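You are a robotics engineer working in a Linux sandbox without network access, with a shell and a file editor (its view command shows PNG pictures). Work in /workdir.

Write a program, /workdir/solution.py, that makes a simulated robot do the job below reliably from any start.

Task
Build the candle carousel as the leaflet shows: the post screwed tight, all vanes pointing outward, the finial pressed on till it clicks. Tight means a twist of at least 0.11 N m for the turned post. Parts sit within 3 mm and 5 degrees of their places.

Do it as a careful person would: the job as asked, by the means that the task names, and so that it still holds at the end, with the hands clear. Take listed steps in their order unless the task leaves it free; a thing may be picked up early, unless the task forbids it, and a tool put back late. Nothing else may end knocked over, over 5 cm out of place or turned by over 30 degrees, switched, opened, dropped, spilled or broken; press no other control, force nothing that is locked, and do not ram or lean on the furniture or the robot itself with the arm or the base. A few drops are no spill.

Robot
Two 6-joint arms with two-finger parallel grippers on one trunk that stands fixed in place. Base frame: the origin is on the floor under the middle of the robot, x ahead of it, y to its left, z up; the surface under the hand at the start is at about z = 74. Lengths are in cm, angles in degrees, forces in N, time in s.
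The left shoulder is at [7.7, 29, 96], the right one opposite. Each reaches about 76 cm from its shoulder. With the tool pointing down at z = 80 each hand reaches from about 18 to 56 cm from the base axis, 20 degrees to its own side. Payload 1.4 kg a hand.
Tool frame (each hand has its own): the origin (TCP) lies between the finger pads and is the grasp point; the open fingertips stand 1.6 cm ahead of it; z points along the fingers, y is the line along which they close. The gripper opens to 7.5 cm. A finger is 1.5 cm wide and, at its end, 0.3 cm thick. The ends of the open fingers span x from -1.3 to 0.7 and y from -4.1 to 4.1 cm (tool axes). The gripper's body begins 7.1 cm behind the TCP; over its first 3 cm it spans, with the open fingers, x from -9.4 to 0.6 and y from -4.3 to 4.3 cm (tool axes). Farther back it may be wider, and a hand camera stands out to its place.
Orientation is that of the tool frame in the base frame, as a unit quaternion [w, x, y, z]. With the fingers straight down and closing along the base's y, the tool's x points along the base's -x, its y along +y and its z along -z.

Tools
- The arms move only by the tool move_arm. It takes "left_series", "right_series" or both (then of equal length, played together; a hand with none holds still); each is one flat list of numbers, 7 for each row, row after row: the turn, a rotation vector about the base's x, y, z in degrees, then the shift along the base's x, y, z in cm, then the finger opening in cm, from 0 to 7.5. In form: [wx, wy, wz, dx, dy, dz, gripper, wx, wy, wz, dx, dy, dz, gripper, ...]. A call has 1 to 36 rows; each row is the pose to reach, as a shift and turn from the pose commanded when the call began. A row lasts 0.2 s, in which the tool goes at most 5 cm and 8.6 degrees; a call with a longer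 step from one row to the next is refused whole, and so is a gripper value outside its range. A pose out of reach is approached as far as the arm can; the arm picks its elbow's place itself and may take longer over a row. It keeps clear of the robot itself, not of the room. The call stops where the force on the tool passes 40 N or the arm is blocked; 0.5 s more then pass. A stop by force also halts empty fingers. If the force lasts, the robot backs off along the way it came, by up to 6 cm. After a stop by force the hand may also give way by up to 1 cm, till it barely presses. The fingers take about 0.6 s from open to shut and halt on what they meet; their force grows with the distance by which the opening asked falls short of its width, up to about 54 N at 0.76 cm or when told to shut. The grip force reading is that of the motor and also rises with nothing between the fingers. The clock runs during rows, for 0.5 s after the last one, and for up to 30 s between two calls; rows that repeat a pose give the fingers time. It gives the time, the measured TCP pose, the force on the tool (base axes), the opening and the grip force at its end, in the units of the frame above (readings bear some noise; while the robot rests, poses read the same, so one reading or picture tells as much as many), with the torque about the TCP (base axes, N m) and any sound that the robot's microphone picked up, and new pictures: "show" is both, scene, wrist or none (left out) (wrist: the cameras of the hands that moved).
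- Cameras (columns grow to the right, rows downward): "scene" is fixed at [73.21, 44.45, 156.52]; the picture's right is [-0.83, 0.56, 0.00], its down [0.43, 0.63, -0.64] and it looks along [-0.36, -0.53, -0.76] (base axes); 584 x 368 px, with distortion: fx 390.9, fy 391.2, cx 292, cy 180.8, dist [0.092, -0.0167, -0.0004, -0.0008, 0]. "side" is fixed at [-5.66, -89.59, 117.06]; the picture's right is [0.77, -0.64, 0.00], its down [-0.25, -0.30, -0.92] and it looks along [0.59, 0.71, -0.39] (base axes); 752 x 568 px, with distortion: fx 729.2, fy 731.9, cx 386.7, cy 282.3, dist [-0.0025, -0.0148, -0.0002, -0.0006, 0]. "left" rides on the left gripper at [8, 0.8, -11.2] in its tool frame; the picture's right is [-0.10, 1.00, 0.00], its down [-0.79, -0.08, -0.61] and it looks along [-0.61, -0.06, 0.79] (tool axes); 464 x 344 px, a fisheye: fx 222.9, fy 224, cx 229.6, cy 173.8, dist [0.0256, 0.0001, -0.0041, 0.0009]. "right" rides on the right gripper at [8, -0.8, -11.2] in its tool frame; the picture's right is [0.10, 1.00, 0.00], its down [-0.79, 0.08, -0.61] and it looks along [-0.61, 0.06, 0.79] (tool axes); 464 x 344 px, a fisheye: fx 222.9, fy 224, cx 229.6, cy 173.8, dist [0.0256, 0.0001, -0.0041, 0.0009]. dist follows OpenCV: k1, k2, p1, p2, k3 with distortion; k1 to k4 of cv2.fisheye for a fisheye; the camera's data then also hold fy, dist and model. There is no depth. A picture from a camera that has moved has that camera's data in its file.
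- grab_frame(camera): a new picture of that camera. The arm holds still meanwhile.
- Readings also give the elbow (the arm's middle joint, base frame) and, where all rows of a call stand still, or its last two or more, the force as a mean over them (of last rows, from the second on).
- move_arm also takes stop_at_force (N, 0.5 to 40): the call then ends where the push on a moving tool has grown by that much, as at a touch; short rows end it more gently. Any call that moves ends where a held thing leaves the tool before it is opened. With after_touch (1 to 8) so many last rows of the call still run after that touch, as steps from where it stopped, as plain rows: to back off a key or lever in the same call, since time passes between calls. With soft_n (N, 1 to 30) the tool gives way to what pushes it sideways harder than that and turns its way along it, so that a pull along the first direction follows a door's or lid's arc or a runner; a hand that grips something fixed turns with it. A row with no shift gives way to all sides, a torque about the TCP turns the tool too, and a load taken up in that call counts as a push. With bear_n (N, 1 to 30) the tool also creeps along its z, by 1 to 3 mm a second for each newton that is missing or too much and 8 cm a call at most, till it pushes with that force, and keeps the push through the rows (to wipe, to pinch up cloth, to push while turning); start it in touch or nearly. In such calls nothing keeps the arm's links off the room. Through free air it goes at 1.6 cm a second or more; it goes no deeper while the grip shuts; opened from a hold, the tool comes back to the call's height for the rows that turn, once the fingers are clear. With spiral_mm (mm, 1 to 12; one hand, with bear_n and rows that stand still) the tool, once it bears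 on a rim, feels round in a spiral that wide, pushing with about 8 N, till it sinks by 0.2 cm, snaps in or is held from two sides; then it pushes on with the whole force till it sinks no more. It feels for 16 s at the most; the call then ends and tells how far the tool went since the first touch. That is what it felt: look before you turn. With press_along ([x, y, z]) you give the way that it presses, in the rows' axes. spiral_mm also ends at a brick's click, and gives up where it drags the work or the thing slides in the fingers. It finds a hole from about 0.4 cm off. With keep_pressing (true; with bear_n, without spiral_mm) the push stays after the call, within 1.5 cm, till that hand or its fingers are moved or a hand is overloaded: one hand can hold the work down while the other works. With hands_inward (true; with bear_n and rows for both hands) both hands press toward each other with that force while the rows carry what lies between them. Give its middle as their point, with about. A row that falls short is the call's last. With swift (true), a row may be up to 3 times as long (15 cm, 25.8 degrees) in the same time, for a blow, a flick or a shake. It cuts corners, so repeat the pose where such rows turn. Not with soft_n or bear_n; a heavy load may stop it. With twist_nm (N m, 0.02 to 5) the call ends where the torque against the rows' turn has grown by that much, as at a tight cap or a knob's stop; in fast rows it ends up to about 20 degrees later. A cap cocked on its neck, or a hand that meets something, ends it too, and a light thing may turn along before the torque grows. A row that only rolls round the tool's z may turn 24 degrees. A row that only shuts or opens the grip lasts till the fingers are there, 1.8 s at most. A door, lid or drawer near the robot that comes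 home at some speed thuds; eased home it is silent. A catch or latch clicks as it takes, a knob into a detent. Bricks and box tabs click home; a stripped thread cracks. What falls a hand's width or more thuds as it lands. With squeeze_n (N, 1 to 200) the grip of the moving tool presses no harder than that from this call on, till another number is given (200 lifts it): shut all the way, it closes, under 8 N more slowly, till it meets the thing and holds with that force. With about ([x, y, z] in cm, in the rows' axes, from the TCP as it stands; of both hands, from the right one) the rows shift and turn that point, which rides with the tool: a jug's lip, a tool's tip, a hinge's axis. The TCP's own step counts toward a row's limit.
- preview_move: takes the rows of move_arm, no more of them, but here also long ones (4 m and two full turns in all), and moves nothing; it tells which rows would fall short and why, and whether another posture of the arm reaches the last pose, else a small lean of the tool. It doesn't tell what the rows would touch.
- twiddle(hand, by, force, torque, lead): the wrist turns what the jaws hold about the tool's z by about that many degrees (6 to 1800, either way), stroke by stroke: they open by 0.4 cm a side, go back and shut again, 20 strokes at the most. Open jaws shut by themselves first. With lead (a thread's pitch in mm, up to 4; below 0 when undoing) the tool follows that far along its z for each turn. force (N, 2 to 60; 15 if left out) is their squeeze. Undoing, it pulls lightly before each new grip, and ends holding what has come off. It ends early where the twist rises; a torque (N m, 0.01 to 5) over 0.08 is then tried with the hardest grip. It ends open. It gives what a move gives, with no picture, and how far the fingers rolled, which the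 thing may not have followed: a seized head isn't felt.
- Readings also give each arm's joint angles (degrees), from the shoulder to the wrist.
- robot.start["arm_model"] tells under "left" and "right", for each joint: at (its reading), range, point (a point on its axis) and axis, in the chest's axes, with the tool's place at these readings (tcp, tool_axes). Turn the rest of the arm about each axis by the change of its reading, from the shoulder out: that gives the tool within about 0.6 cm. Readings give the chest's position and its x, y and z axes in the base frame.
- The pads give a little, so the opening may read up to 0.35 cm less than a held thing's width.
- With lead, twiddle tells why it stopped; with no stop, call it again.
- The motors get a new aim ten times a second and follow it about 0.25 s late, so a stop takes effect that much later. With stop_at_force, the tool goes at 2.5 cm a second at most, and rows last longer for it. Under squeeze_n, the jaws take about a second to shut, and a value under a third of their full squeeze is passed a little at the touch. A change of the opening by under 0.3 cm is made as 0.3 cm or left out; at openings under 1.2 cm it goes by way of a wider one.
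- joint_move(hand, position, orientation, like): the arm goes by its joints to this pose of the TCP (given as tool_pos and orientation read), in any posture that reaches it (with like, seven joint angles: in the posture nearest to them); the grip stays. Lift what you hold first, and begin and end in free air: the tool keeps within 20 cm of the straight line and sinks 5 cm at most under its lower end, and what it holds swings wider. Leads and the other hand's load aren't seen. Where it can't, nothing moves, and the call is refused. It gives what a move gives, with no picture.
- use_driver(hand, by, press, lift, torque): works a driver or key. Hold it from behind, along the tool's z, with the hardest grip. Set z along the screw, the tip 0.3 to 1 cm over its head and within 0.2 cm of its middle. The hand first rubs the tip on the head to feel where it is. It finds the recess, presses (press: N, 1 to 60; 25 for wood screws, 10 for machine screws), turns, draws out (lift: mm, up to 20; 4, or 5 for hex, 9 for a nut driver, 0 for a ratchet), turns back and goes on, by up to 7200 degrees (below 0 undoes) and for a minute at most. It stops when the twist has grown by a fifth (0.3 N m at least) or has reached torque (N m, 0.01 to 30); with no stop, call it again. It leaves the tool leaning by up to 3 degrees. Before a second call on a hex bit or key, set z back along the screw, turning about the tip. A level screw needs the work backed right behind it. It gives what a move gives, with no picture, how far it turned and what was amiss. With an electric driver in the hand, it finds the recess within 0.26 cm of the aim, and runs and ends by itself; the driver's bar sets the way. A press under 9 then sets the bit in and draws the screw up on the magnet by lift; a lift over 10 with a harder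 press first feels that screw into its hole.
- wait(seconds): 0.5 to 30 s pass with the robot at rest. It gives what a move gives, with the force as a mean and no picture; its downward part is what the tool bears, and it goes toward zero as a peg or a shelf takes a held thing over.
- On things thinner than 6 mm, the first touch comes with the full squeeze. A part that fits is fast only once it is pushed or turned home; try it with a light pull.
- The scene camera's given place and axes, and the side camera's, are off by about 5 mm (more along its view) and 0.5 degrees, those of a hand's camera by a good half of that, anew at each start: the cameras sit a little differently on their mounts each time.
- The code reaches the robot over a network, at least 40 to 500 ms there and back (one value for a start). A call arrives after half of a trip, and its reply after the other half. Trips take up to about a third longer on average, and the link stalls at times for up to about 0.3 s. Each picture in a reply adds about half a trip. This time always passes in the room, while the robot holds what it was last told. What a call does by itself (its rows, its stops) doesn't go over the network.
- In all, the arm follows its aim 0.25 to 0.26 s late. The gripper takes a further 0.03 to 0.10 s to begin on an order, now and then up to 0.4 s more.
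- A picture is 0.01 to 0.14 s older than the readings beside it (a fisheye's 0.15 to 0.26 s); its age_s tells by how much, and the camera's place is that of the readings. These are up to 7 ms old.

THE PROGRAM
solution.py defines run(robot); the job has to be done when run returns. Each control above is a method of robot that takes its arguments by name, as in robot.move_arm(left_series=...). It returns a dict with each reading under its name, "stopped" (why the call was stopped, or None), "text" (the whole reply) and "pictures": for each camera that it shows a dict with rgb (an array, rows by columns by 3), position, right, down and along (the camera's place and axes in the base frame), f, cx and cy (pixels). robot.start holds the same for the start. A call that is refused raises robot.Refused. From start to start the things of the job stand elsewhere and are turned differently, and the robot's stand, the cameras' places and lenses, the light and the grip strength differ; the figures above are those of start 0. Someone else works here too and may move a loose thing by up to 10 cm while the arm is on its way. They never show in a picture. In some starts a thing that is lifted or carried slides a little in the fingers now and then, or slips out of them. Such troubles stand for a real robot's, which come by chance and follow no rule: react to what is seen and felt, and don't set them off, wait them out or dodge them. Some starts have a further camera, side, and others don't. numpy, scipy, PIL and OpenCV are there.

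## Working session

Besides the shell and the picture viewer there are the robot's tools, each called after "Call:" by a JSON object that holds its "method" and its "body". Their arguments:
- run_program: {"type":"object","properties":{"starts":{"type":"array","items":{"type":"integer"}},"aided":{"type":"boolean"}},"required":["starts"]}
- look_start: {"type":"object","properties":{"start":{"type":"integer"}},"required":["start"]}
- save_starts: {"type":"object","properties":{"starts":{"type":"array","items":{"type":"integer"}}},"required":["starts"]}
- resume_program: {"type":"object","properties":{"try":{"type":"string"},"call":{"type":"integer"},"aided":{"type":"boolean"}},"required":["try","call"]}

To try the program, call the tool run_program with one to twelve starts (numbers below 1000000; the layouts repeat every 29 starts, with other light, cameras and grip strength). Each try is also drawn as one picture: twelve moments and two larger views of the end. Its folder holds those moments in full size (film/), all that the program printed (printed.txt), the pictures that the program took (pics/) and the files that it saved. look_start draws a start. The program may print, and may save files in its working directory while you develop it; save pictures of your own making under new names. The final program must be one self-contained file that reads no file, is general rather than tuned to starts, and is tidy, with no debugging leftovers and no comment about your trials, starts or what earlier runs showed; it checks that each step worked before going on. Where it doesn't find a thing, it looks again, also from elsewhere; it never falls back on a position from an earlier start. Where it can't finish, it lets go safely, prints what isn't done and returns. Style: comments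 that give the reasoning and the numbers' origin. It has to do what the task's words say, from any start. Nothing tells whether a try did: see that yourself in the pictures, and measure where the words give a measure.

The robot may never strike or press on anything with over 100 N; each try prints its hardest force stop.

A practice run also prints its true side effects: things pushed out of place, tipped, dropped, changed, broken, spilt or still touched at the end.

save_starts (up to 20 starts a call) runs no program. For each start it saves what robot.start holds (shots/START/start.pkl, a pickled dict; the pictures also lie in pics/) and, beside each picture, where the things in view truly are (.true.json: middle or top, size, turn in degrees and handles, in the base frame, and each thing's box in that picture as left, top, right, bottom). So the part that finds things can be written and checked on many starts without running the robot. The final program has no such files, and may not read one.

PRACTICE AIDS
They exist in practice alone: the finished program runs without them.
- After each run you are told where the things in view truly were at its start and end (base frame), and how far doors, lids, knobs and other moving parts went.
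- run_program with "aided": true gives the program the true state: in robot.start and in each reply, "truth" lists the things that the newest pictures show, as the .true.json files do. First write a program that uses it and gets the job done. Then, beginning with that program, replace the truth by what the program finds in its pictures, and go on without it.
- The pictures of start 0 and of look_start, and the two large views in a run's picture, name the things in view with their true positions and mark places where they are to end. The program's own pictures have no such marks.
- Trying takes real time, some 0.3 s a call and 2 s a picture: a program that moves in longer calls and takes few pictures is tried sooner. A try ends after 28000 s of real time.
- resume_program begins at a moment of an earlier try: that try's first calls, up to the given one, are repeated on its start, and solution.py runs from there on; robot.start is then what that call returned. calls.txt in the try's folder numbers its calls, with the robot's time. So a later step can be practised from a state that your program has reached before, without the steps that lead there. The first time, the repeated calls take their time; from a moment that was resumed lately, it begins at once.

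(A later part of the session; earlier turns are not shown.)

```bash
cd /workdir && cat src/85_fit.py src/87_turn.py && sed -n 205,232p src/55_search.py && grep -n "trace(\|shot(\|save_step\|trace_failure" src/*.py | cut -c1-150
```

```text
# ---------------------------------------------------------------------------------------------
# Fitting: one hand brings a part over its seat while both cameras watch the gap.
# ---------------------------------------------------------------------------------------------

THREAD = 0.38   # how far over the base the post stands when its thread begins
# How far over its seat each part first meets its hole or pin.
ENTRY = {"post": STUD_TOP - BASE_TOP - THREAD, "socket": DISH, "taper": CUP_TOP - CUP_FLOOR, "hub": POST_TIP - POST_SHOULDER,
         "vane": PEG, "finial": HUB_PIN - HUB_BOSS}
SLANT = 10      # degrees at which a socket's peg still goes in by a centimetre
DRAG = 0.45     # cm that a slanted peg is drawn past its hole's middle, as the soft arm trails
HOVER = 1.3     # cm over that at which it arrives, more than the arm can be off


def tip_of(part):
    """The point of a part that meets its seat first."""
    return -PEG * UP * (part.kind == "vane")


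class Fitter(Hands):
    def watch(self, arm, point, tools):
        """Put the other hand's camera where it best sees round a point and the held part, clear of this
        arm at these tool poses. A hand's own camera can't tell how far along its view the part sits."""
        other, part = self.other(arm), arm.held
        points = np.vstack([point + circle(0.9, 0.1, 8), point + circle(0.9, 0.6, 8, 0.5),
                            moved(part.pose, spread(part.shape.halo, 10))])
        swept = [arm.solids(joints, 4.5) for joints in arm.solve(tools) if np.isfinite(joints).all()]
        scene = Solids.join([t.solids() for t in self.things()] + [arm.solids(margin=0)])
        # The part can slide and swing between the pads, which shows best in a look along their closing line.
        known = 0.2 * tells_of(points - (arm.pose @ arm.camera)[:3, 3]) + 4 * np.outer(arm.pose[:3, 1], arm.pose[:3, 1])
        other.fix = np.eye(4)
        if not self.viewpoint(other, points, known, (12, 30), scene, swept):
            raise Failed(f"the {other.name} camera found no place to watch from")
        trace("watch", (other.pose @ other.camera)[:3, 3] - point)

    def doubts_down(self, thing):
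        """The doubts about a thing, all that it is fitted to, and a hub's vanes. The base seldom stirs."""
        return {t: t.doubt / (4 if t.kind == "base" else 1) for t in thing.line() + self.wheel() * (thing.kind == "hub")}

    def measure(self, part, host, seat, doubt=GAUGED):
        """Look with both cameras; returns where the part's tip is from its place in the seat."""
        self.expect(self.arms, {part: doubt, **self.doubts_down(host)}, (6, 4, 3, 2, 2))
        off = moved(inverse(host.pose @ seat) @ part.pose, tip_of(part)[None])[0] - tip_of(part)
        trace("off", off, numbers(inverse(host.pose @ seat) @ part.pose)[:3], "grip", numbers(part.in_hand @ inverse(part.anchor)))
        shot(self, part, 3 if part.kind != "hub" else 5, moved(part.pose, tip_of(part)[None])[0])
        return off

    @staticmethod
    def over(part, host, seat, height, lean=np.zeros(3), along=0.0):
        """The tool's pose with the part so high over its seat, leaning one way (a level vector, in
        degrees) and shifted that way by so much."""
        place = host.pose @ seat
        foot, tilt = shift(*place[:3, 3]), motion(np.r_[np.cross(UP, lean), 0, 0, 0])
        return shift(*(height * UP + along * unit(lean))) @ foot @ tilt @ inverse(foot) @ place @ inverse(part.in_hand)

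    def line_up(self, arm, host, seat, tool, within):
        """Bring the held part's tip to within so many cm of where tool() would have it."""
        part = arm.held
        self.glide(arm, tool(), 0.3)
        for attempt in range(4):
            tip = moved(part.in_hand, tip_of(part)[None])
            trace("trim", self.trim(arm, tool(), tip[0], (1, 1, 1.5, 0.7 * within, 0.7 * within, 0.15), 3))
            self.measure(part, host, seat)
            off = moved(part.pose, tip_of(part)[None])[0] - moved(tool(), moved(part.in_hand, tip_of(part)[None]))[0]
            if norm(off[:2]) < within + 0.025 * attempt and abs(off[2]) < 0.25:
                return

    def lean_for(self, arm, host, seat):
        """The way in which the arm can best slant the held part over its hole; none if it can't."""
        part, leans = arm.held, circle(SLANT * (arm.held.kind == "socket"), 0, 12)
        joints = arm.solve(np.array([self.over(part, host, seat, ENTRY[part.kind] - 0.3, lean, DRAG) for lean in leans]))
        ease = np.minimum(spare_range(joints) / 8, 1.5)
        if (ease > 0).any():
            ease[ease > 0] *= self.room(arm, joints[ease > 0], self.obstacles(but=[part])).clip(0, 1.5)
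        return leans[np.argmax(ease)] * (ease.max() > 0.02)

    def enter(self, arm, host, seat):
        """Start the held part in its seat and lower it all the way; if it doesn't go, try again.

        The hand lands up to 0.1 cm off, more than a socket's peg has to spare in its hole. So that
        comes down slanted and a little short, which traps its low edge in the hole; drawn on under a
        light push, it is led home by the rim. The other parts have room enough to go straight in."""
        part, entry = arm.held, ENTRY[arm.held.kind]
        tool, lean = partial(self.over, part, host, seat), self.lean_for(arm, host, seat)
        self.reach(arm, tool(entry + HOVER))
        self.watch(arm, moved(host.pose @ seat, tip_of(part)[None] + entry * UP)[0],
                   np.array([tool(0), tool(0) @ shift(z=-BACK_OFF), tool(entry, lean, DRAG)]))
        for _ in range(4 if lean.any() else 7):
            # Up here the part's outline stands clear of the seat's, so this is where the grip is gauged.
            self.measure(part, host, seat, part.doubt)
            part.anchor = part.in_hand
            if lean.any():
                self.line_up(arm, host, seat, partial(tool, entry + 0.5, lean, -0.35), 0.16)
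                for pose in (tool(entry - 0.1, lean, -0.35), tool(entry - 0.3, lean, DRAG), tool(entry - 0.5)):
                    self.glide(arm, pose, 0.15, learn=False, push=2)
            else:
                self.line_up(arm, host, seat, partial(tool, entry + 0.35), 0.06)
                self.glide(arm, tool(entry - 0.5), 0.15, learn=False)
            off = self.measure(part, host, seat)
            trace("dip", part.kind, lean.any(), off[2] < entry - 0.22 and norm(off[:2]) < 0.3 * max(entry - off[2], 1) ** 2)
            if off[2] < entry - 0.22 and norm(off[:2]) < 0.3 * max(entry - off[2], 1) ** 2 and self.sink(arm, host, seat, 3):
                return
            self.glide(arm, tool(entry + HOVER), 0.3)
        raise Failed(f"the {part.kind} did not find its hole")

    def sink(self, arm, host, seat, push):
        """Lower the entered part into its seat and push on it. Tells whether it got down."""
        part = arm.held
        if not arm.strain.any():
            self.glide(arm, host.pose @ seat @ inverse(part.in_hand), 0.15, learn=False)
        deepest = min((inverse(host.pose @ seat) @ part.pose)[2, 3], 0)
        with suppress(Stopped):     # the aim for a hard push may be out of reach
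            reply = self.glide(arm, host.pose @ seat @ shift(z=deepest) @ inverse(part.in_hand), 0.05, learn=False, push=push)
            trace("sink", push, numbers(inverse(host.pose @ seat) @ part.pose), reply[arm.name + "_ft_force"], said(reply))
        return (inverse(host.pose @ seat) @ part.pose)[2, 3] < 0.4

    def leave(self, arm, host, seat):
        """Let go of the part in its seat, and see that it stays there."""
        part = arm.held
        self.glide(arm, arm.pose, learn=False)      # or the hand would plunge as it opens
        self.let_go(arm, GRASPS[part.kind].opening[arm.grasp])
        if part.kind == "hub":
            seat = frame((inverse(host.pose) @ part.pose)[:3, 0], UP, seat[:3, 3])
        part.host = host
        part.seat = part.anchor = seat = seat @ DROOP if part.kind == "vane" else seat
        carry_along(self.parts)
        self.expect(self.arms, {**self.doubts_down(host), part: part.doubt * (1, 1, 1, 1, 1, 4)}, (14, 9, 6, 4, 2))
        off = inverse(seat) @ part.seat
        trace("left", numbers(off)); shot(self, part, 3 if part.kind not in ("hub", "vane") else 5)
        if part.kind == "hub":
            part.anchor = None
        if off[2, 3] > 0.3 or norm(off[:2, 3]) > 0.5:       # it can't be too deep, whatever the pictures say
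            part.host = part.seat = part.anchor = None
            raise Failed(f"the {part.kind} doesn't sit in its place")

    # ----- turning things about the carousel's axis -----

    def free_holes(self, host):
        """The holes of the base or hub, in its frame, that hold no socket or vane yet."""
        holes = BASE_HOLES if host.kind == "base" else HUB_HOLES
        taken = [t.seat[:2, 3] for t in self.parts if t.host is host and t.kind in ("socket", "vane")]
        return holes[cdist(holes[:, :2, 3], taken + [(0, 0)]).min(1) > 1.5]

    def spin(self, hub, steps):
        """Turn the hub by so many steps of 15 degrees, or as far toward that as one stroke goes."""
        axis, way, scene = frame(hub.pose[:3, 0], UP, hub.pose[:3, 3]), np.sign(steps), self.obstacles()
        cost = np.array([self.rate(arm, axis @ ROUND, PIN_GRASPS, slice(None), scene, 1.0) for arm in self.arms])
        worst, count = cost + PIN_GRASPS.cost, 0
        while count < abs(steps) and np.isfinite(np.maximum(worst, np.roll(cost, -way * (count + 1), 1))).any():
            count += 1
            worst = np.maximum(worst, np.roll(cost, -way * count, 1))
        if not count:
            raise Failed("no hand can spin the hub")
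        a, k, g = np.unravel_index(np.argmin(worst), worst.shape)
        arm, hold = self.arms[a], ROUND[k] @ PIN_GRASPS.poses[g]
        trace("spin", arm.name, steps, count, g)

        def tool(degrees=0.0):
            return frame(axis[:3, 0], UP, hub.pose[:3, 3]) @ turn(Z, degrees) @ hold

        self.reach(arm, tool() @ shift(z=-BACK_OFF), PIN_GRASPS.opening[g])
        self.expect([arm], self.doubts_down(hub))
        if not self.close_on(arm, tool(), PIN_GRASPS.squeeze, PIN_GRASPS.width[g]):
            raise Failed("the fingers missed the hub's pin")
        self.follow(arm, arm.solve(tool(way * np.arange(5, 15 * count + 1, 5.0))), learn=False)
        hub.seat = hub.seat @ turn(Z, 15 * way * count)
        carry_along(self.parts)
        self.let_go(arm, arm.gap + 1.2)
        self.expect([arm], self.doubts_down(hub), (12, 7, 4, 2))

    def spin_for(self, arm, grasp):
        """Spin the hub, if need be, so that this arm can fill a hole in this grasp, and more after it."""
        hub, steps = self.the("hub"), np.arange(-12, 12)
        for _ in range(3):
            seats = hub.pose @ turn(Z, 15 * steps)[:, None] @ self.free_holes(hub)
            cost = self.rate(arm, seats, GRASPS["vane"], [grasp], self.obstacles(but=self.wheel()), PEG + HOVER)[..., 0]
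            if cost[steps == 0].min() <= cost.min() + 0.45:
                return
            self.spin(hub, steps[np.argmin(cost.min(1) + 0.02 * np.abs(steps) - 0.15 * (cost < cost.min() + 0.4).sum(1))])

    def screw(self, post):
        """Screw the post down in strokes, pushing on it so that the base keeps still on the mat.

        The wrist's reading of the twist is its own friction while the thread runs. Once it has risen
        by twice the task's 0.11 N m, the post is tight; soon after that the pads or the base slip,
        which saves the thread."""
        base, hold, yaws = post.host, GRASPS["post"].poses[0], np.arange(360, -361, -6.0)

        def tools(degrees):
            return shift(*post.pose[:3, 3]) @ turn(Z, degrees) @ hold

        strokes = []
        for arm in self.arms:
            joints = arm.solve(tools(yaws))
            free = spare_range(joints) > 0
            free[free] = self.room(arm, joints[free], self.obstacles(but=[post]), 4.6) > 1
            runs = ndimage.label(free)[0]
            strokes.append(yaws[free & (runs == np.argmax(np.bincount(runs, free)))][:45])
        arm, stroke = max(zip(self.arms, strokes), key=lambda pair: len(pair[1]))
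        if len(stroke) < 8:
            raise Failed("no hand can turn the post")
        trace("screw", arm.name, stroke[0], stroke[-1])
        self.reach(arm, tools(stroke[0]) @ shift(z=-1.5), 4.6)
        idle, risen = 0.2, 0
        for _ in range(int(9 * 360 / (stroke[0] - stroke[-1])) + 1):    # the thread takes some 4 turns
            self.expect([arm], {post: np.array([0.5, 0.5, 1e-3, 0.03, 0.03, 0.1]), base: STANDING / 2})
            self.glide(arm, tools(stroke[0]))
            self.trim(arm, tools(stroke[0]), within=(2, 2, 3, 0.15, 0.15, 0.2), tries=1)
            self.shut(arm, 30)
            if abs(arm.gap - GRASPS["post"].width[0]) > 0.4:
                raise Lost(post)
            for part in np.array_split(stroke[1:], (len(stroke) + 6) // 8):
                try:
                    twist = self.follow(arm, arm.solve(tools(part)), learn=False, push=8, twist_nm=0.7)[arm.name + "_moment"][2]
                except Stopped as stop:
                    trace("screw stop", stop)
                    if "twist" not in str(stop) and "torque" not in str(stop):
                        raise
                    twist, risen = 0.7, 3
                idle = min(idle, max(twist, 0.08))
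                risen += (twist > idle + 0.13) + 2 * (twist > idle + 0.22)
                trace("  turn", part[-1], twist, round(post.seat[2, 3], 2))
                if risen > 2:
                    self.glide(arm, arm.pose, learn=False)
                    return self.let_go(arm, 4.6)
            self.glide(arm, arm.pose, learn=False)
            self.set_grip(arm, 4.6)
            self.follow(arm, arm.solve(tools(stroke[::-1])))
        raise Failed("the post doesn't get tight")

    def press(self, finial):
        """Press the finial home from above, where the wrist bears no moment. Push fits take up to 25 N."""
        grasps, upright = GRASPS["finial"], np.arange(5)
        poses = frame(finial.pose[:3, 0], UP, finial.pose[:3, 3]) @ ROUND
        cost = np.array([self.rate(arm, poses, grasps, upright, self.obstacles(but=[finial]), 1.0) for arm in self.arms])
        cost += 3 * grasps.cost[upright] + self.random.uniform(0, finial.tries, cost.shape)
        if not np.isfinite(cost.min()):
            raise Failed("no hand can press on the finial")
        a, k, g = np.unravel_index(np.argmin(cost), cost.shape)
        arm, hold = self.arms[a], shift(*-finial.pose[:3, 3]) @ poses[k] @ grasps.poses[g]
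        self.reach(arm, shift(*finial.pose[:3, 3]) @ hold @ shift(z=-BACK_OFF), grasps.opening[g])
        self.expect([arm], self.doubts_down(finial))
        if not self.close_on(arm, shift(*finial.pose[:3, 3]) @ hold, grasps.squeeze, grasps.width[g]):
            raise Failed("the fingers missed the finial")
        tool = arm.pose
        for push in (14, 21, 28, 35):
            if not self.clicked and not arm.adrift:
                with suppress(Stopped):
                    reply = self.glide(arm, shift(z=-0.2) @ tool, 0.05, learn=False, push=push)
                    trace("press", push, reply[arm.name + "_ft_force"], numbers(inverse(tool) @ arm.pose), said(reply))
        self.glide(arm, arm.pose, learn=False)
        self.let_go(arm, grasps.opening[g])
        if not self.clicked:
            raise Failed("the finial did not click")
             "post": shift(z=POST_TIP) @ turn(X, 180)}

    def missing(kind):
        return COUNTS[kind] - sum(t.kind == kind for t in known + found)

    def take(thing):
        found.append(thing)
        carving.explain(thing.solids())

    for usual in (True, False):
        for kind in filter(missing, COUNTS):
            for pose in list(seats.get(kind, ())) * usual + carving.guesses(kind, 3 * missing(kind) + 5, usual):
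                tries = [Thing(kind, pose)]
                if not missing(kind) or overlaps(tries[0], known + found) or not carving.allows(tries[0]):
                    continue
                shares = [settle(views, tries[0], [bench] + known + found)]
                while kind in twins and len(tries) < 3 and shares[-1] == max(shares) > 0.25 and shares[-1] < 0.8:
                    tries.append(Thing(kind, tries[-1].pose @ twins[kind]))
                    shares.append(settle(views, tries[-1], [bench] + known + found))
                best = tries[np.argmax(shares)]
                best.share = max(shares)
                if not overlaps(best, known + found) and can_rest(best, bench, known + found, seats.get(kind, ())):
                    take(best) if max(shares) > 0.66 else doubtful.append((max(shares), best))
    hints = []
    for share, thing in sorted(doubtful, key=lambda pair: -pair[0]):
        if missing(thing.kind) and not overlaps(thing, known + found):
            take(thing) if share > least else hints.append(thing)
    return found, [t.middle for t in hints if missing(t.kind) and not overlaps(t, known + found)]
src/60_cell.py:75:                trace("STOP", arm.aim, arm.read, said(reply))
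src/60_cell.py:92:                trace("renewed", aim, arm.read)
src/70_survey.py:155:            trace("found", len(found), [(t.kind, np.round(t.middle, 1), round(t.tilt)) for t in found[:3]], "missing", self.missi
src/80_hands.py:186:            trace("guessed", worst.kind, round(shares[worst], 2), round(worth), round(best[0]))
src/80_hands.py:204:        trace("look", " ".join(f"{t.kind} {shares[t] and round(shares[t], 2)} {np.round(t.pose[:3, 3] - before[t][0][:3, 3], 2)}" 
src/80_hands.py:207:                shot(self, t, 6)
src/80_hands.py:254:        trace("closed", round(miss, 1), arm.gap, numbers(inverse(tool) @ arm.pose))
src/80_hands.py:271:        trace("pick", part.kind, arm.name, grasp, slew, np.round(part.middle, 1), round(angle((part.pose @ hold)[:3, 2], -UP)))
src/80_hands.py:335:        trace("put", part.kind, np.round(pose[:3, 3], 1), round(angle(pose[:3, 2], UP)), drop)
src/80_hands.py:345:        trace("down", numbers(inverse(pose) @ part.pose))
src/85_fit.py:35:        trace("watch", (other.pose @ other.camera)[:3, 3] - point)
src/85_fit.py:45:        trace("off", off, numbers(inverse(host.pose @ seat) @ part.pose)[:3], "grip", numbers(part.in_hand @ inverse(part.anchor)))
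src/85_fit.py:46:        shot(self, part, 3 if part.kind != "hub" else 5, moved(part.pose, tip_of(part)[None])[0])
src/85_fit.py:63:            trace("trim", self.trim(arm, tool(), tip[0], (1, 1, 1.5, 0.7 * within, 0.7 * within, 0.15), 3))
src/85_fit.py:101:            trace("dip", part.kind, lean.any(), off[2] < entry - 0.22 and norm(off[:2]) < 0.3 * max(entry - off[2], 1) ** 2)
src/85_fit.py:115:            trace("sink", push, numbers(inverse(host.pose @ seat) @ part.pose), reply[arm.name + "_ft_force"], said(reply))
src/85_fit.py:130:        trace("left", numbers(off)); shot(self, part, 3 if part.kind not in ("hub", "vane") else 5)
src/87_turn.py:22:        trace("spin", arm.name, steps, count, g)
src/87_turn.py:68:        trace("screw", arm.name, stroke[0], stroke[-1])
src/87_turn.py:82:                    trace("screw stop", stop)
src/87_turn.py:88:                trace("  turn", part[-1], twist, round(post.seat[2, 3], 2))
src/87_turn.py:116:                    trace("press", push, reply[arm.name + "_ft_force"], numbers(inverse(tool) @ arm.pose), said(reply))
src/90_job.py:138:                trace("seated?", kind, round(share, 2), numbers(inverse(host.pose @ seat) @ part.pose))
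src/90_job.py:154:            trace("inspect", [(t.kind, shares[t] and round(shares[t], 2)) for t in built])
src/90_job.py:283:                    save_step(self)
src/90_job.py:289:                trace_failure(self, error)
```

```bash
cd /workdir && cat src/60_cell.py src/30_arm.py
```

```text
# ---------------------------------------------------------------------------------------------
# The work cell: moving the arms among the things, and taking pictures of them.
# ---------------------------------------------------------------------------------------------

SWEEP = np.array([0.75, 0.7, 0.6, 0.42, 0.3, 0.2])  # cm that the hand sweeps for each joint's degree
REST = np.array([-8.0, -5, 95, 72, 90, 0])          # joints with the hand raised, out to its own side
BERTH = 1.3                                         # cm kept from everything on the way


class Cell:
    def __init__(self, robot):
        self.robot = robot
        self.arms = [Arm(name, robot.start) for name in SIDES]
        self.bench, self.parts = None, []
        self.clutter = Solids.around()      # what was seen but is none of the parts
        self.tries = {}                     # for each kind, the failures with the one that was last lost
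        self.clicked = False
        self.random = np.random.default_rng(0)
        self.lens = View(robot.start["pictures"]["left"], *self.arms)

    def other(self, arm):
        return self.arms[arm is self.arms[0]]

    def the(self, kind):
        return next(t for t in self.parts if t.kind == kind)

    def things(self):
        return [self.bench] + self.parts

    def obstacles(self, arm=None, but=()):
        """All that the arm could touch, the other arm included, less the things named."""
        solids = [TRUNK, self.clutter] + [t.solids() for t in self.parts if t not in but and not (arm and arm.held is t)]
        if self.bench is None:      # till the bench is found, keep high and near
            solids.append(Solids.around(box((15, 100), (-90, 90), (70, 85)), box((56, 100), (-90, 90), (70, 104)),
                                        box((0, 100), (50, 90), (70, 160))))
        else:
            solids += [self.bench.furniture()] + [self.bench.solids()] * (self.bench not in but)
        return Solids.join(solids + ([self.other(arm).solids()] if arm else []))

    @staticmethod
    def load(arm):
        return None if arm.held is None else carried(arm.held.in_hand, arm.held.shape.skin)

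    @staticmethod
    def room(arm, joints, scene, gap=None, load=None):
        """How far the arm, at each of these joint angles, stays from the scene, the bench top and itself."""
        balls = arm.spheres(joints, gap, load)
        F = arm.frames(joints)
        hand = moved(F[-1], np.array([(8, 0, -11.2), (0, 0, 0), (-4.4, 0, -7)]))
        upper, fore = moved(inverse(F[1]), hand), moved(inverse(F[2]), hand)
        to_upper = norm(upper - np.clip(upper, 0, [0, 0, UPPER_ARM])).min(-1) - 10
        to_fore = norm(fore - np.clip(fore, [0, 0, FOREARM[2]], FOREARM)).min(-1) - 7
        return np.min([scene.clearance(balls), (balls[..., 2] - balls[..., 3]).min(-1) - TABLE, to_upper, to_fore], 0)

    # ----- moving -----

    def note(self, reply):
        self.clicked |= any(sound in str(reply.get("heard")) for sound in ("snap", "click"))
        for arm in self.arms:
            arm.take(reply)
            if arm.held is not None:
                arm.held.pose = arm.pose @ arm.held.in_hand
        return reply

    def send(self, arm, aims, **options):
        """Play these aims. A stop sets both arms' aims to where they are; a row that falls short
        leaves this arm's somewhere on the way."""
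        aims = arm.rows(aims)
        for at in range(0, len(aims), ROWS):
            reply = self.note(self.robot.move_arm(**arm.series(aims[at:at + ROWS]), **options))
            arm.aim = aims[at:at + ROWS][-1]
            if reply["stopped"] or "out of reach" in reply["text"]:
                trace("STOP", arm.aim, arm.read, said(reply))
                if reply["stopped"]:
                    self.other(arm).relax()
                self.renew_aim(arm)
                raise Stopped(f"the {arm.name} arm was stopped: {reply['stopped'] or 'out of reach'}")
        return reply

    def renew_aim(self, arm):
        """Rows count from the commanded pose; a joint move to where the arm stands makes that known again."""
        arm.relax()
        for aim in (arm.read, np.clip(arm.read, *PLAN_RANGE)):
            T = links(arm.side, aim)[-1]
            x, y, z, w = Rotation.from_matrix(T[:3, :3]).as_quat()
            with suppress(self.robot.Refused):
                self.note(self.robot.joint_move(hand=arm.name, position=T[:3, 3].tolist(), orientation=[w, x, y, z],
                                                like=np.insert(aim, 2, 0).tolist()))
                arm.aim, arm.adrift = aim, False
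                trace("renewed", aim, arm.read)
                return
        arm.adrift = True

    def follow(self, arm, path, learn=True, push=0.0, **options):
        """Go through these true joint angles, one for each row, pushing down with so many newtons."""
        if not np.isfinite(path).all():
            raise Failed(f"the {arm.name} arm can't reach that far")
        before = arm.joints
        aims, way, run = arm.aims_for(path)
        strain = arm.strain_for(path, -push * UP)
        ramp = np.minimum(np.arange(1, len(path) + 1) / min(len(path), 5), 1)[:, None]
        aims += ramp * strain + (1 - ramp) * arm.strain
        arm.strain = strain[-1]
        reply = self.send(arm, np.vstack([aims, aims[-1]]), **options)
        # The gears' play is taken up in the way that a joint last truly moved.
        arm.play = np.where(run > 0.8, way, np.clip(arm.play + (arm.joints - before) / 0.12, -1, 1))
        miss = path[-1] - arm.joints
        if learn and not push:      # friction differs from start to start, so the leads are kept up to date
            miss = np.clip(miss, -0.6, 0.6) * (run > 0.8)
            arm.lead += miss * np.where(WAYS == way, 0.25, 0.1)
            arm.lead = WAYS * np.clip(WAYS * arm.lead, 0, 2.2 * FRICTION)
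        self.note(reply)
        return reply

    def glide(self, arm, T, step=0.5, **options):
        """Take the tool straight to the pose T."""
        way = numbers(inverse(arm.pose) @ T)
        path = arm.solve(between(arm.pose, T, max(2, int(np.ceil(max(norm(way[3:]), norm(way[:3]) / 5) / step)))))
        if spare_range(path).min() < -5:
            raise Failed(f"the {arm.name} arm can't reach that far")
        return self.follow(arm, path, **options)

    def trim(self, arm, T, point=np.zeros(3), within=(0.6, 0.6, 1.0, 0.06, 0.06, 0.1), tries=4):
        """Bring a point of the tool to where it is at the tool pose T, within the given turns and
        shifts (base axes). A joint that moves lands about 0.14 degrees off, so each try uses those
        few joints that promise the least error."""
        for attempt in range(tries + 1):
            now = moved(arm.pose, point[None])[0]
            error = np.r_[numbers(T @ inverse(arm.pose))[:3], moved(T, point[None])[0] - now] / within
            if np.abs(error).max() < 1 or attempt == tries:
                return np.abs(error).max()
            points, axes = joint_axes(arm.side, arm.joints)
            J = np.c_[axes, np.radians(np.cross(axes, now - points))].T / np.array(within)[:, None]
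            choices = []
            for used in np.stack(grid(*[(False, True)] * 6), -1)[1:]:
                step = np.zeros(6)
                step[used] = np.linalg.lstsq(J[:, used], error, rcond=None)[0]
                stuck = np.maximum(0.25 - np.abs(step), 0)      # a short step may not break away at all
                choices.append((norm(error - J @ step) ** 2 + (used * (0.14 ** 2 + stuck ** 2) * (J * J).sum(0)).sum(), step))
            step = min(choices, key=lambda choice: choice[0])[1]
            self.follow(arm, arm.joints + np.outer([0.1, 0.55, 1], step), learn=False)

    def route(self, arm, goal, scene, berth):
        """Joint angles, row by row, on a free way to the goal; None if there is none."""
        start, load = arm.joints, self.load(arm)
        ends = np.array([start, goal])
        end_room = self.room(arm, ends, scene, load=load) - 0.1

        def leg(a, b):
            q = a + np.linspace(0, 1, int(np.abs(b - a) @ SWEEP / 1.5) + 2)[:, None] * (b - a)
            room = self.room(arm, q, scene, load=load)
            need = np.minimum((end_room + 0.12 * np.abs(q[:, None] - ends) @ SWEEP).min(1), berth)
            return (q, room) if (room >= need).all() else None

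        def free(q):
            q = np.clip(q[spare_range(q) > -15], *PLAN_RANGE)
            return q[self.room(arm, q, scene, load=load) > berth] if len(q) else q

        def way_out(q):
            """Small steps from a tight place toward more room and height."""
            steps = [q]
            for _ in range(14):
                near = np.clip(self.random.normal(steps[-1], 0.45 / SWEEP, (70, 6)), *PLAN_RANGE)
                room = self.room(arm, near, scene, load=load)
                steps.append(near[np.argmax(room + 0.1 * arm.frames(near)[-1][:, 2, 3])])
                if room.max() > 2.5:
                    break
            return steps[1:]

        T = arm.frames(ends)[-1]
        vias = [arm.solve(shift(z=z) @ T @ shift(z=-back)) for z, back in ((4, 0), (9, 0), (15, 0), (0, 5), (6, 7))]
        vias = np.vstack(vias + [ends - [0, lift, 0, 0, 0, 0] for lift in (10, 22, 35)] + [arm.trail])
        nodes, legs = ends, {}
        for stage in range(4):      # straight, then by the likely places, then by more and more drawn ones
            if stage == 1:
                nodes = np.vstack([nodes, free(np.vstack([vias, REST]))])
            elif stage:
                outs = way_out(start) + way_out(goal)
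                drawn = self.random.normal(self.random.choice(np.vstack([vias, ends, ends]), 70 * stage - 80), 12 * berth)
                nodes = np.vstack([nodes, outs, free(drawn)])
            tight = 1 / (np.maximum(self.room(arm, nodes, scene, load=load), 0) + 0.3)  # long legs from there seldom work
            apart = cdist(nodes * SWEEP, nodes * SWEEP)
            cost, close = apart * (0.3 + np.maximum.outer(tight, tight)) + 2, np.exp(-(apart / 10) ** 2)
            for _ in range(40):
                # A leg that is blocked also speaks against the legs that run close by it.
                weights = cost.copy()
                for (a, b), found in legs.items():
                    if found is None:
                        weights += 12 * np.outer(close[a], close[b])
                for pair, found in legs.items():
                    weights[pair] = 0 if found is None else cost[pair]
                came_from, chain = dijkstra(weights, indices=0, return_predecessors=True)[1], [1]
                while chain[0] > 0:
                    chain.insert(0, came_from[chain[0]])
                if chain[0] < 0:
                    break
                for pair in zip(chain, chain[1:]):
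                    if pair not in legs:
                        legs[pair] = leg(*nodes[list(pair)])
                    if legs[pair] is None:
                        break
                else:
                    return self.paced(*(np.concatenate([legs[p][k] for p in zip(chain, chain[1:])]) for k in (0, 1)), load)
        return None

    @staticmethod
    def paced(q, room, load):
        """Rows along a way: the lagging joints cut corners, so they are short where room is scarce."""
        gone = np.r_[0, np.cumsum(np.abs(np.diff(q, axis=0)) @ SWEEP + 1e-9)]
        stride = np.minimum(0.8 + 2.0 * np.maximum(ndimage.minimum_filter1d(room, 7), 0), 7 if load is None else 5)
        stride = np.minimum(stride, np.minimum(2 + gone, 0.8 + 0.6 * (gone[-1] - gone)))
        rows = np.r_[0, np.cumsum(np.diff(gone) / stride[1:])]
        at = np.linspace(0, rows[-1], int(rows[-1]) + 2)[1:]
        return np.stack([np.interp(at, rows, angles) for angles in q.T], -1)

    def travel(self, arm, goal, but=()):
        """Go to these joint angles by a free way. Tells whether there was one."""
        scene = self.obstacles(arm, but)
        for berth in (BERTH, BERTH / 3):
            path = self.route(arm, goal, scene, berth)
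            if path is not None:
                break
        else:
            return False
        arm.trail = path[::-2][:8]
        self.follow(arm, path)
        if np.abs(arm.joints - goal) @ SWEEP > 6:
            self.renew_aim(arm)
            raise Failed(f"the {arm.name} arm fell short of its goal")
        return True

    def rest(self, arm):
        if np.abs(arm.joints - REST) @ SWEEP > 5 and not self.travel(arm, REST):
            raise Failed(f"the {arm.name} arm has no free way back")

    # ----- looking -----

    def snap(self, arm):
        picture = self.robot.grab_frame(camera=arm.name)["pictures"][arm.name]
        return View(picture, arm, self.other(arm))

    def in_sight(self, cameras, points):
        """What each camera pose tells of each point, if that lies where the hand leaves the picture free."""
        P = moved(inverse(cameras), points)
        uv = self.lens.project(P)
        across, down = np.moveaxis((uv - self.lens.centre) / self.lens.focal, -1, 0)
        free = self.lens.framed(P, uv, 30) & ((down < -0.15) | (np.abs(across) > 0.62 + 0.7 * down))
        return tells_of(points - cameras[:, None, :3, 3]) * free[..., None, None]

    def viewpoint(self, arm, points, known, distance, unhidden=None, shun=()):
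        """Move the arm's camera to where it adds most to what is known of the points.

        known holds an information matrix for each point and is brought up to date. With unhidden,
        solids, a point counts only where these leave it in sight; such looks are hard to come by,
        so the picture's sides are tried too, and the best are refined. shun is kept clear of."""
        draw, scene = self.random.uniform, Solids.join([self.obstacles(arm), *shun])
        floor = known + 0.02 * np.eye(3)

        def sees(cameras):
            if unhidden is None:
                return np.ones((len(cameras), len(points)))
            return np.reshape([~unhidden.hide(points, eye) for eye in cameras[:, :3, 3]], (-1, len(points)))

        def drawn(count, across, down):
            eyes = (shift(*points[self.random.integers(len(points), size=700)].T) @ turn(Z, draw(0, 360, 700))
                    @ turn(Y, draw(5, 82, 700)) @ shift(z=draw(*distance, 700)) @ turn(X, 180))
            chance = sees(eyes).mean(1) ** 2 + 1e-9
            eyes = eyes[self.random.choice(len(eyes), count, p=chance / chance.sum())] @ turn(Z, draw(0, 360, count))
            return arm.solve(eyes @ turn(Y, draw(*across, count)) @ turn(X, draw(*down, count)) @ inverse(arm.camera))

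        def ranked(joints, most):
            joints = joints[spare_range(joints) > 0][:most]
            if len(joints):
                joints = joints[self.room(arm, joints, scene, load=self.load(arm)) > 2.2]
            cameras = arm.frames(joints)[-1] @ arm.camera
            tells = self.in_sight(cameras, points) * sees(cameras)[..., None, None]
            gain = (np.linalg.slogdet(floor + tells)[1] - np.linalg.slogdet(floor)[1]).sum(1)
            worth = (gain * (1 - 0.0012 * np.abs(joints - arm.joints) @ SWEEP)
                     * (norm(cameras[:, :3, 3] - points.mean(0)) > distance[0]))
            return [(worth[k], joints[k], tells[k]) for k in np.argsort(-worth)[:8] if worth[k] > 0]

        if unhidden is None:
            best = ranked(drawn(4000, (-22, 22), (-32, -12)), 400)
        else:
            best = []
            for _ in range(3):
                best = best or ranked(drawn(16000, (-56, 56), (-34, 16)), 1500)
            for spread_by in (7, 4) if best else ():
                near = np.repeat([joints for _, joints, _ in best], 200 // len(best), 0)
                best = sorted(best + ranked(self.random.normal(near, spread_by), 200), key=lambda b: -b[0])[:8]
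        for _, joints, tells in best:
            if self.travel(arm, joints):
                known += tells
                return True
        return False


# ---------------------------------------------------------------------------------------------
# One arm: where it truly is, and how to bring it somewhere in spite of its soft, sticky joints.
# ---------------------------------------------------------------------------------------------

# What lies between the motors' readings and the camera, fitted anew at each start: the stand's
# tilt and place, the joints' zeros, their bend per N m, the camera's seat, and the gears' play.
STAND, ZERO, BEND, SEAT, PLAY = (slice(6 * k, 6 * k + 6) for k in range(5))
USUAL_ERRORS = np.r_[np.zeros(12), 0, 0.02, 0.05, 0.6, 0.5, 0, np.zeros(6), -0.15, -0.06, -0.04, -0.12, -0.15, -0.11]
ERROR_SPREAD = np.r_[1.0, 1.2, 0.4, 0.4, 0.4, 0.5, 0.8, 1.2, 1.2, 2, 2, 3, 1e-3, 0.05, 0.08, 0.3, 0.3, 1e-3,
                     0.3, 0.3, 0.3, 0.25, 0.25, 0.4, np.full(6, 0.05)]
# A moving joint trails its aim by about so many degrees, and by more for each N m that it bears.
FRICTION, LOAD_FRICTION = np.array([0.48, 0.5, 0.52, 1.05, 0.95, 0.75]), np.array([0, 0.115, 0.115, 0, 0, 0])
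WAYS = np.array([[-1], [1]])                        # the two ways that a joint turns
STIFFNESS = np.radians([80, 80, 80, 10, 10, 10])    # N m per degree
SHYNESS = 2.2                                       # cm that the robot itself keeps between its links
ROW_CM, ROW_DEGREES, ROWS = 4.8, 8.2, 36            # just inside move_arm's limits


class Arm:
    def __init__(self, name, start):
        self.name, self.side = name, SIDES[name]
        self.errors = USUAL_ERRORS.copy()
        self.mount = inverse(read_pose(start, name)) @ picture_pose(start["pictures"][name])
        self.play = np.zeros(6)
        self.take(start)
        self.aim = self.read.copy()                     # the commanded pose, as joint angles
        self.adrift = False                             # whether that is known only roughly
        self.lead = WAYS * FRICTION                     # aim less reading while moving either way
        self.strain = np.zeros(6)                       # the part of the aim that is there to push
        self.grip = min(self.gap, 7.5)                  # the commanded opening
        self.fix = np.eye(4)                            # what the last look nearby adds to the model
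        self.trail = np.zeros((0, 6))                   # the way by which it came, to leave a tight place
        self.held, self.grasp = None, None              # the part in the hand, and in which grasp
        self.grasp_spoilt = False                       # whether that part has to be taken anew

    def take(self, reply):
        """The pose is read more finely than the joints are, but near full stretch it tells them badly."""
        fine, coarse = joints_for(self.side, read_pose(reply, self.name)), np.delete(reply[self.name + "_joint angles"], 2)
        self.read = fine if np.abs(fine - coarse).max() < 0.4 else coarse
        self.gap = reply[self.name + "_finger_gap"]

    def relax(self):
        self.aim, self.strain = self.read.copy(), np.zeros(6)

    def bent(self, q, play, errors):
        return errors[..., ZERO] + errors[..., BEND] * weight_torques(self.side, q) + errors[..., PLAY] * play

    def stand(self, errors):
        return shift(6, 30 * self.side, 96) @ motion(errors[..., STAND]) @ shift(-6, -30 * self.side, -96)

    def camera_for(self, read, play, errors):
        tool = self.stand(errors) @ links(self.side, read + self.bent(read, play, errors))[-1]
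        return tool @ self.mount @ motion(errors[..., SEAT])

    @property
    def camera(self):
        """The camera's pose in the tool frame."""
        return self.mount @ motion(self.errors[SEAT])

    @property
    def joints(self):
        """The true joint angles. All planning is done in these."""
        return self.read + self.bent(self.read, self.play, self.errors)

    @property
    def pose(self):
        return self.frames(self.joints)[-1]

    def frames(self, joints):
        stand = self.fix @ self.stand(self.errors)
        return [stand @ F for F in links(self.side, joints)]

    def solve(self, T):
        return joints_for(self.side, inverse(self.fix @ self.stand(self.errors)) @ T)

    def spheres(self, joints, gap=None, load=None):
        """The arm at these joint angles, with a load (spheres in the tool frame), as spheres."""
        F = self.frames(joints)
        hand = [hand_spheres(self.gap if gap is None else gap)] + ([] if load is None else [load])
        return np.concatenate([carried(F[-1], balls) for balls in hand]
                              + [carried(F[k], LINK_SPHERES[k]) for k in LINK_SPHERES], -2)

    def solids(self, joints=None, gap=None, camera=True, margin=SHYNESS):
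        F = self.frames(self.joints if joints is None else joints)
        return Solids.join([hand_solids(self.gap if gap is None else gap, camera).at(F[-1])]
                           + [solids.grown(margin).at(F[k]) for k, solids in LINK_SOLIDS.items()])

    def rows(self, aims):
        """Tool poses for these aims, with as many more between them as the row limits ask."""
        aims = np.vstack([self.aim, aims])
        while True:
            T = links(self.side, aims)[-1]
            step = numbers(inverse(T[:-1]) @ T[1:])
            long = np.flatnonzero((norm(step[:, :3]) > ROW_DEGREES) | (norm(step[:, 3:]) > ROW_CM))
            if not len(long):
                return aims[1:]
            aims = np.insert(aims, long + 1, (aims[long] + aims[long + 1]) / 2, axis=0)

    def series(self, aims):
        T, now = links(self.side, aims)[-1], links(self.side, self.aim)[-1]
        rows = np.c_[numbers(T @ inverse(now))[:, :3], T[:, :3, 3] - now[:3, 3], np.full(len(T), self.grip)]
        return {self.name + "_series": rows.ravel().tolist()}

    def strain_for(self, joints, force):
        """How far the aim must lie beyond these joint angles for the tool to push with a force. It
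        isn't along the push: the soft wrist would turn aside."""
        points, axes = joint_axes(self.side, joints)
        lever = links(self.side, joints)[-1][..., None, :3, 3] - points
        return np.cross(axes, lever / 100) @ force * (1 / STIFFNESS + self.errors[BEND])

    def aims_for(self, path):
        """Aims that lead each joint by its friction, in whichever way it has to move.

        Also returns the way (-1, 0, 1) in which each joint moves last, and how far it runs so."""
        aims, way, run = [], np.zeros(6), np.zeros(6)
        at, idle = self.joints, self.aim - self.strain - self.read
        for joints, torques in zip(path, np.abs(weight_torques(self.side, path))):
            step = np.where(np.abs(joints - at) > 0.02, joints - at, 0)
            run = np.where(step * way < 0, 0, run) + np.abs(step)
            way, at = np.where(step != 0, np.sign(step), way), at + step
            lead = np.where(way > 0, self.lead[1], self.lead[0]) + way * LOAD_FRICTION * torques
            # A joint that stuck at its last try needs that lead and more to break away.
            lead = np.where((way * (idle - lead) > 0) & (way * (idle - lead) < 1) & (run < 1), idle, lead)
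            bent = self.bent(at - self.errors[ZERO], np.where(way == 0, self.play, way), self.errors)
            aims.append(np.where(way == 0, self.aim - self.strain, at - bent + lead))
        return np.array(aims), way, run


def picture_pose(picture):
    return frame(np.array(picture["right"], float), picture["along"], np.array(picture["position"], float))
```

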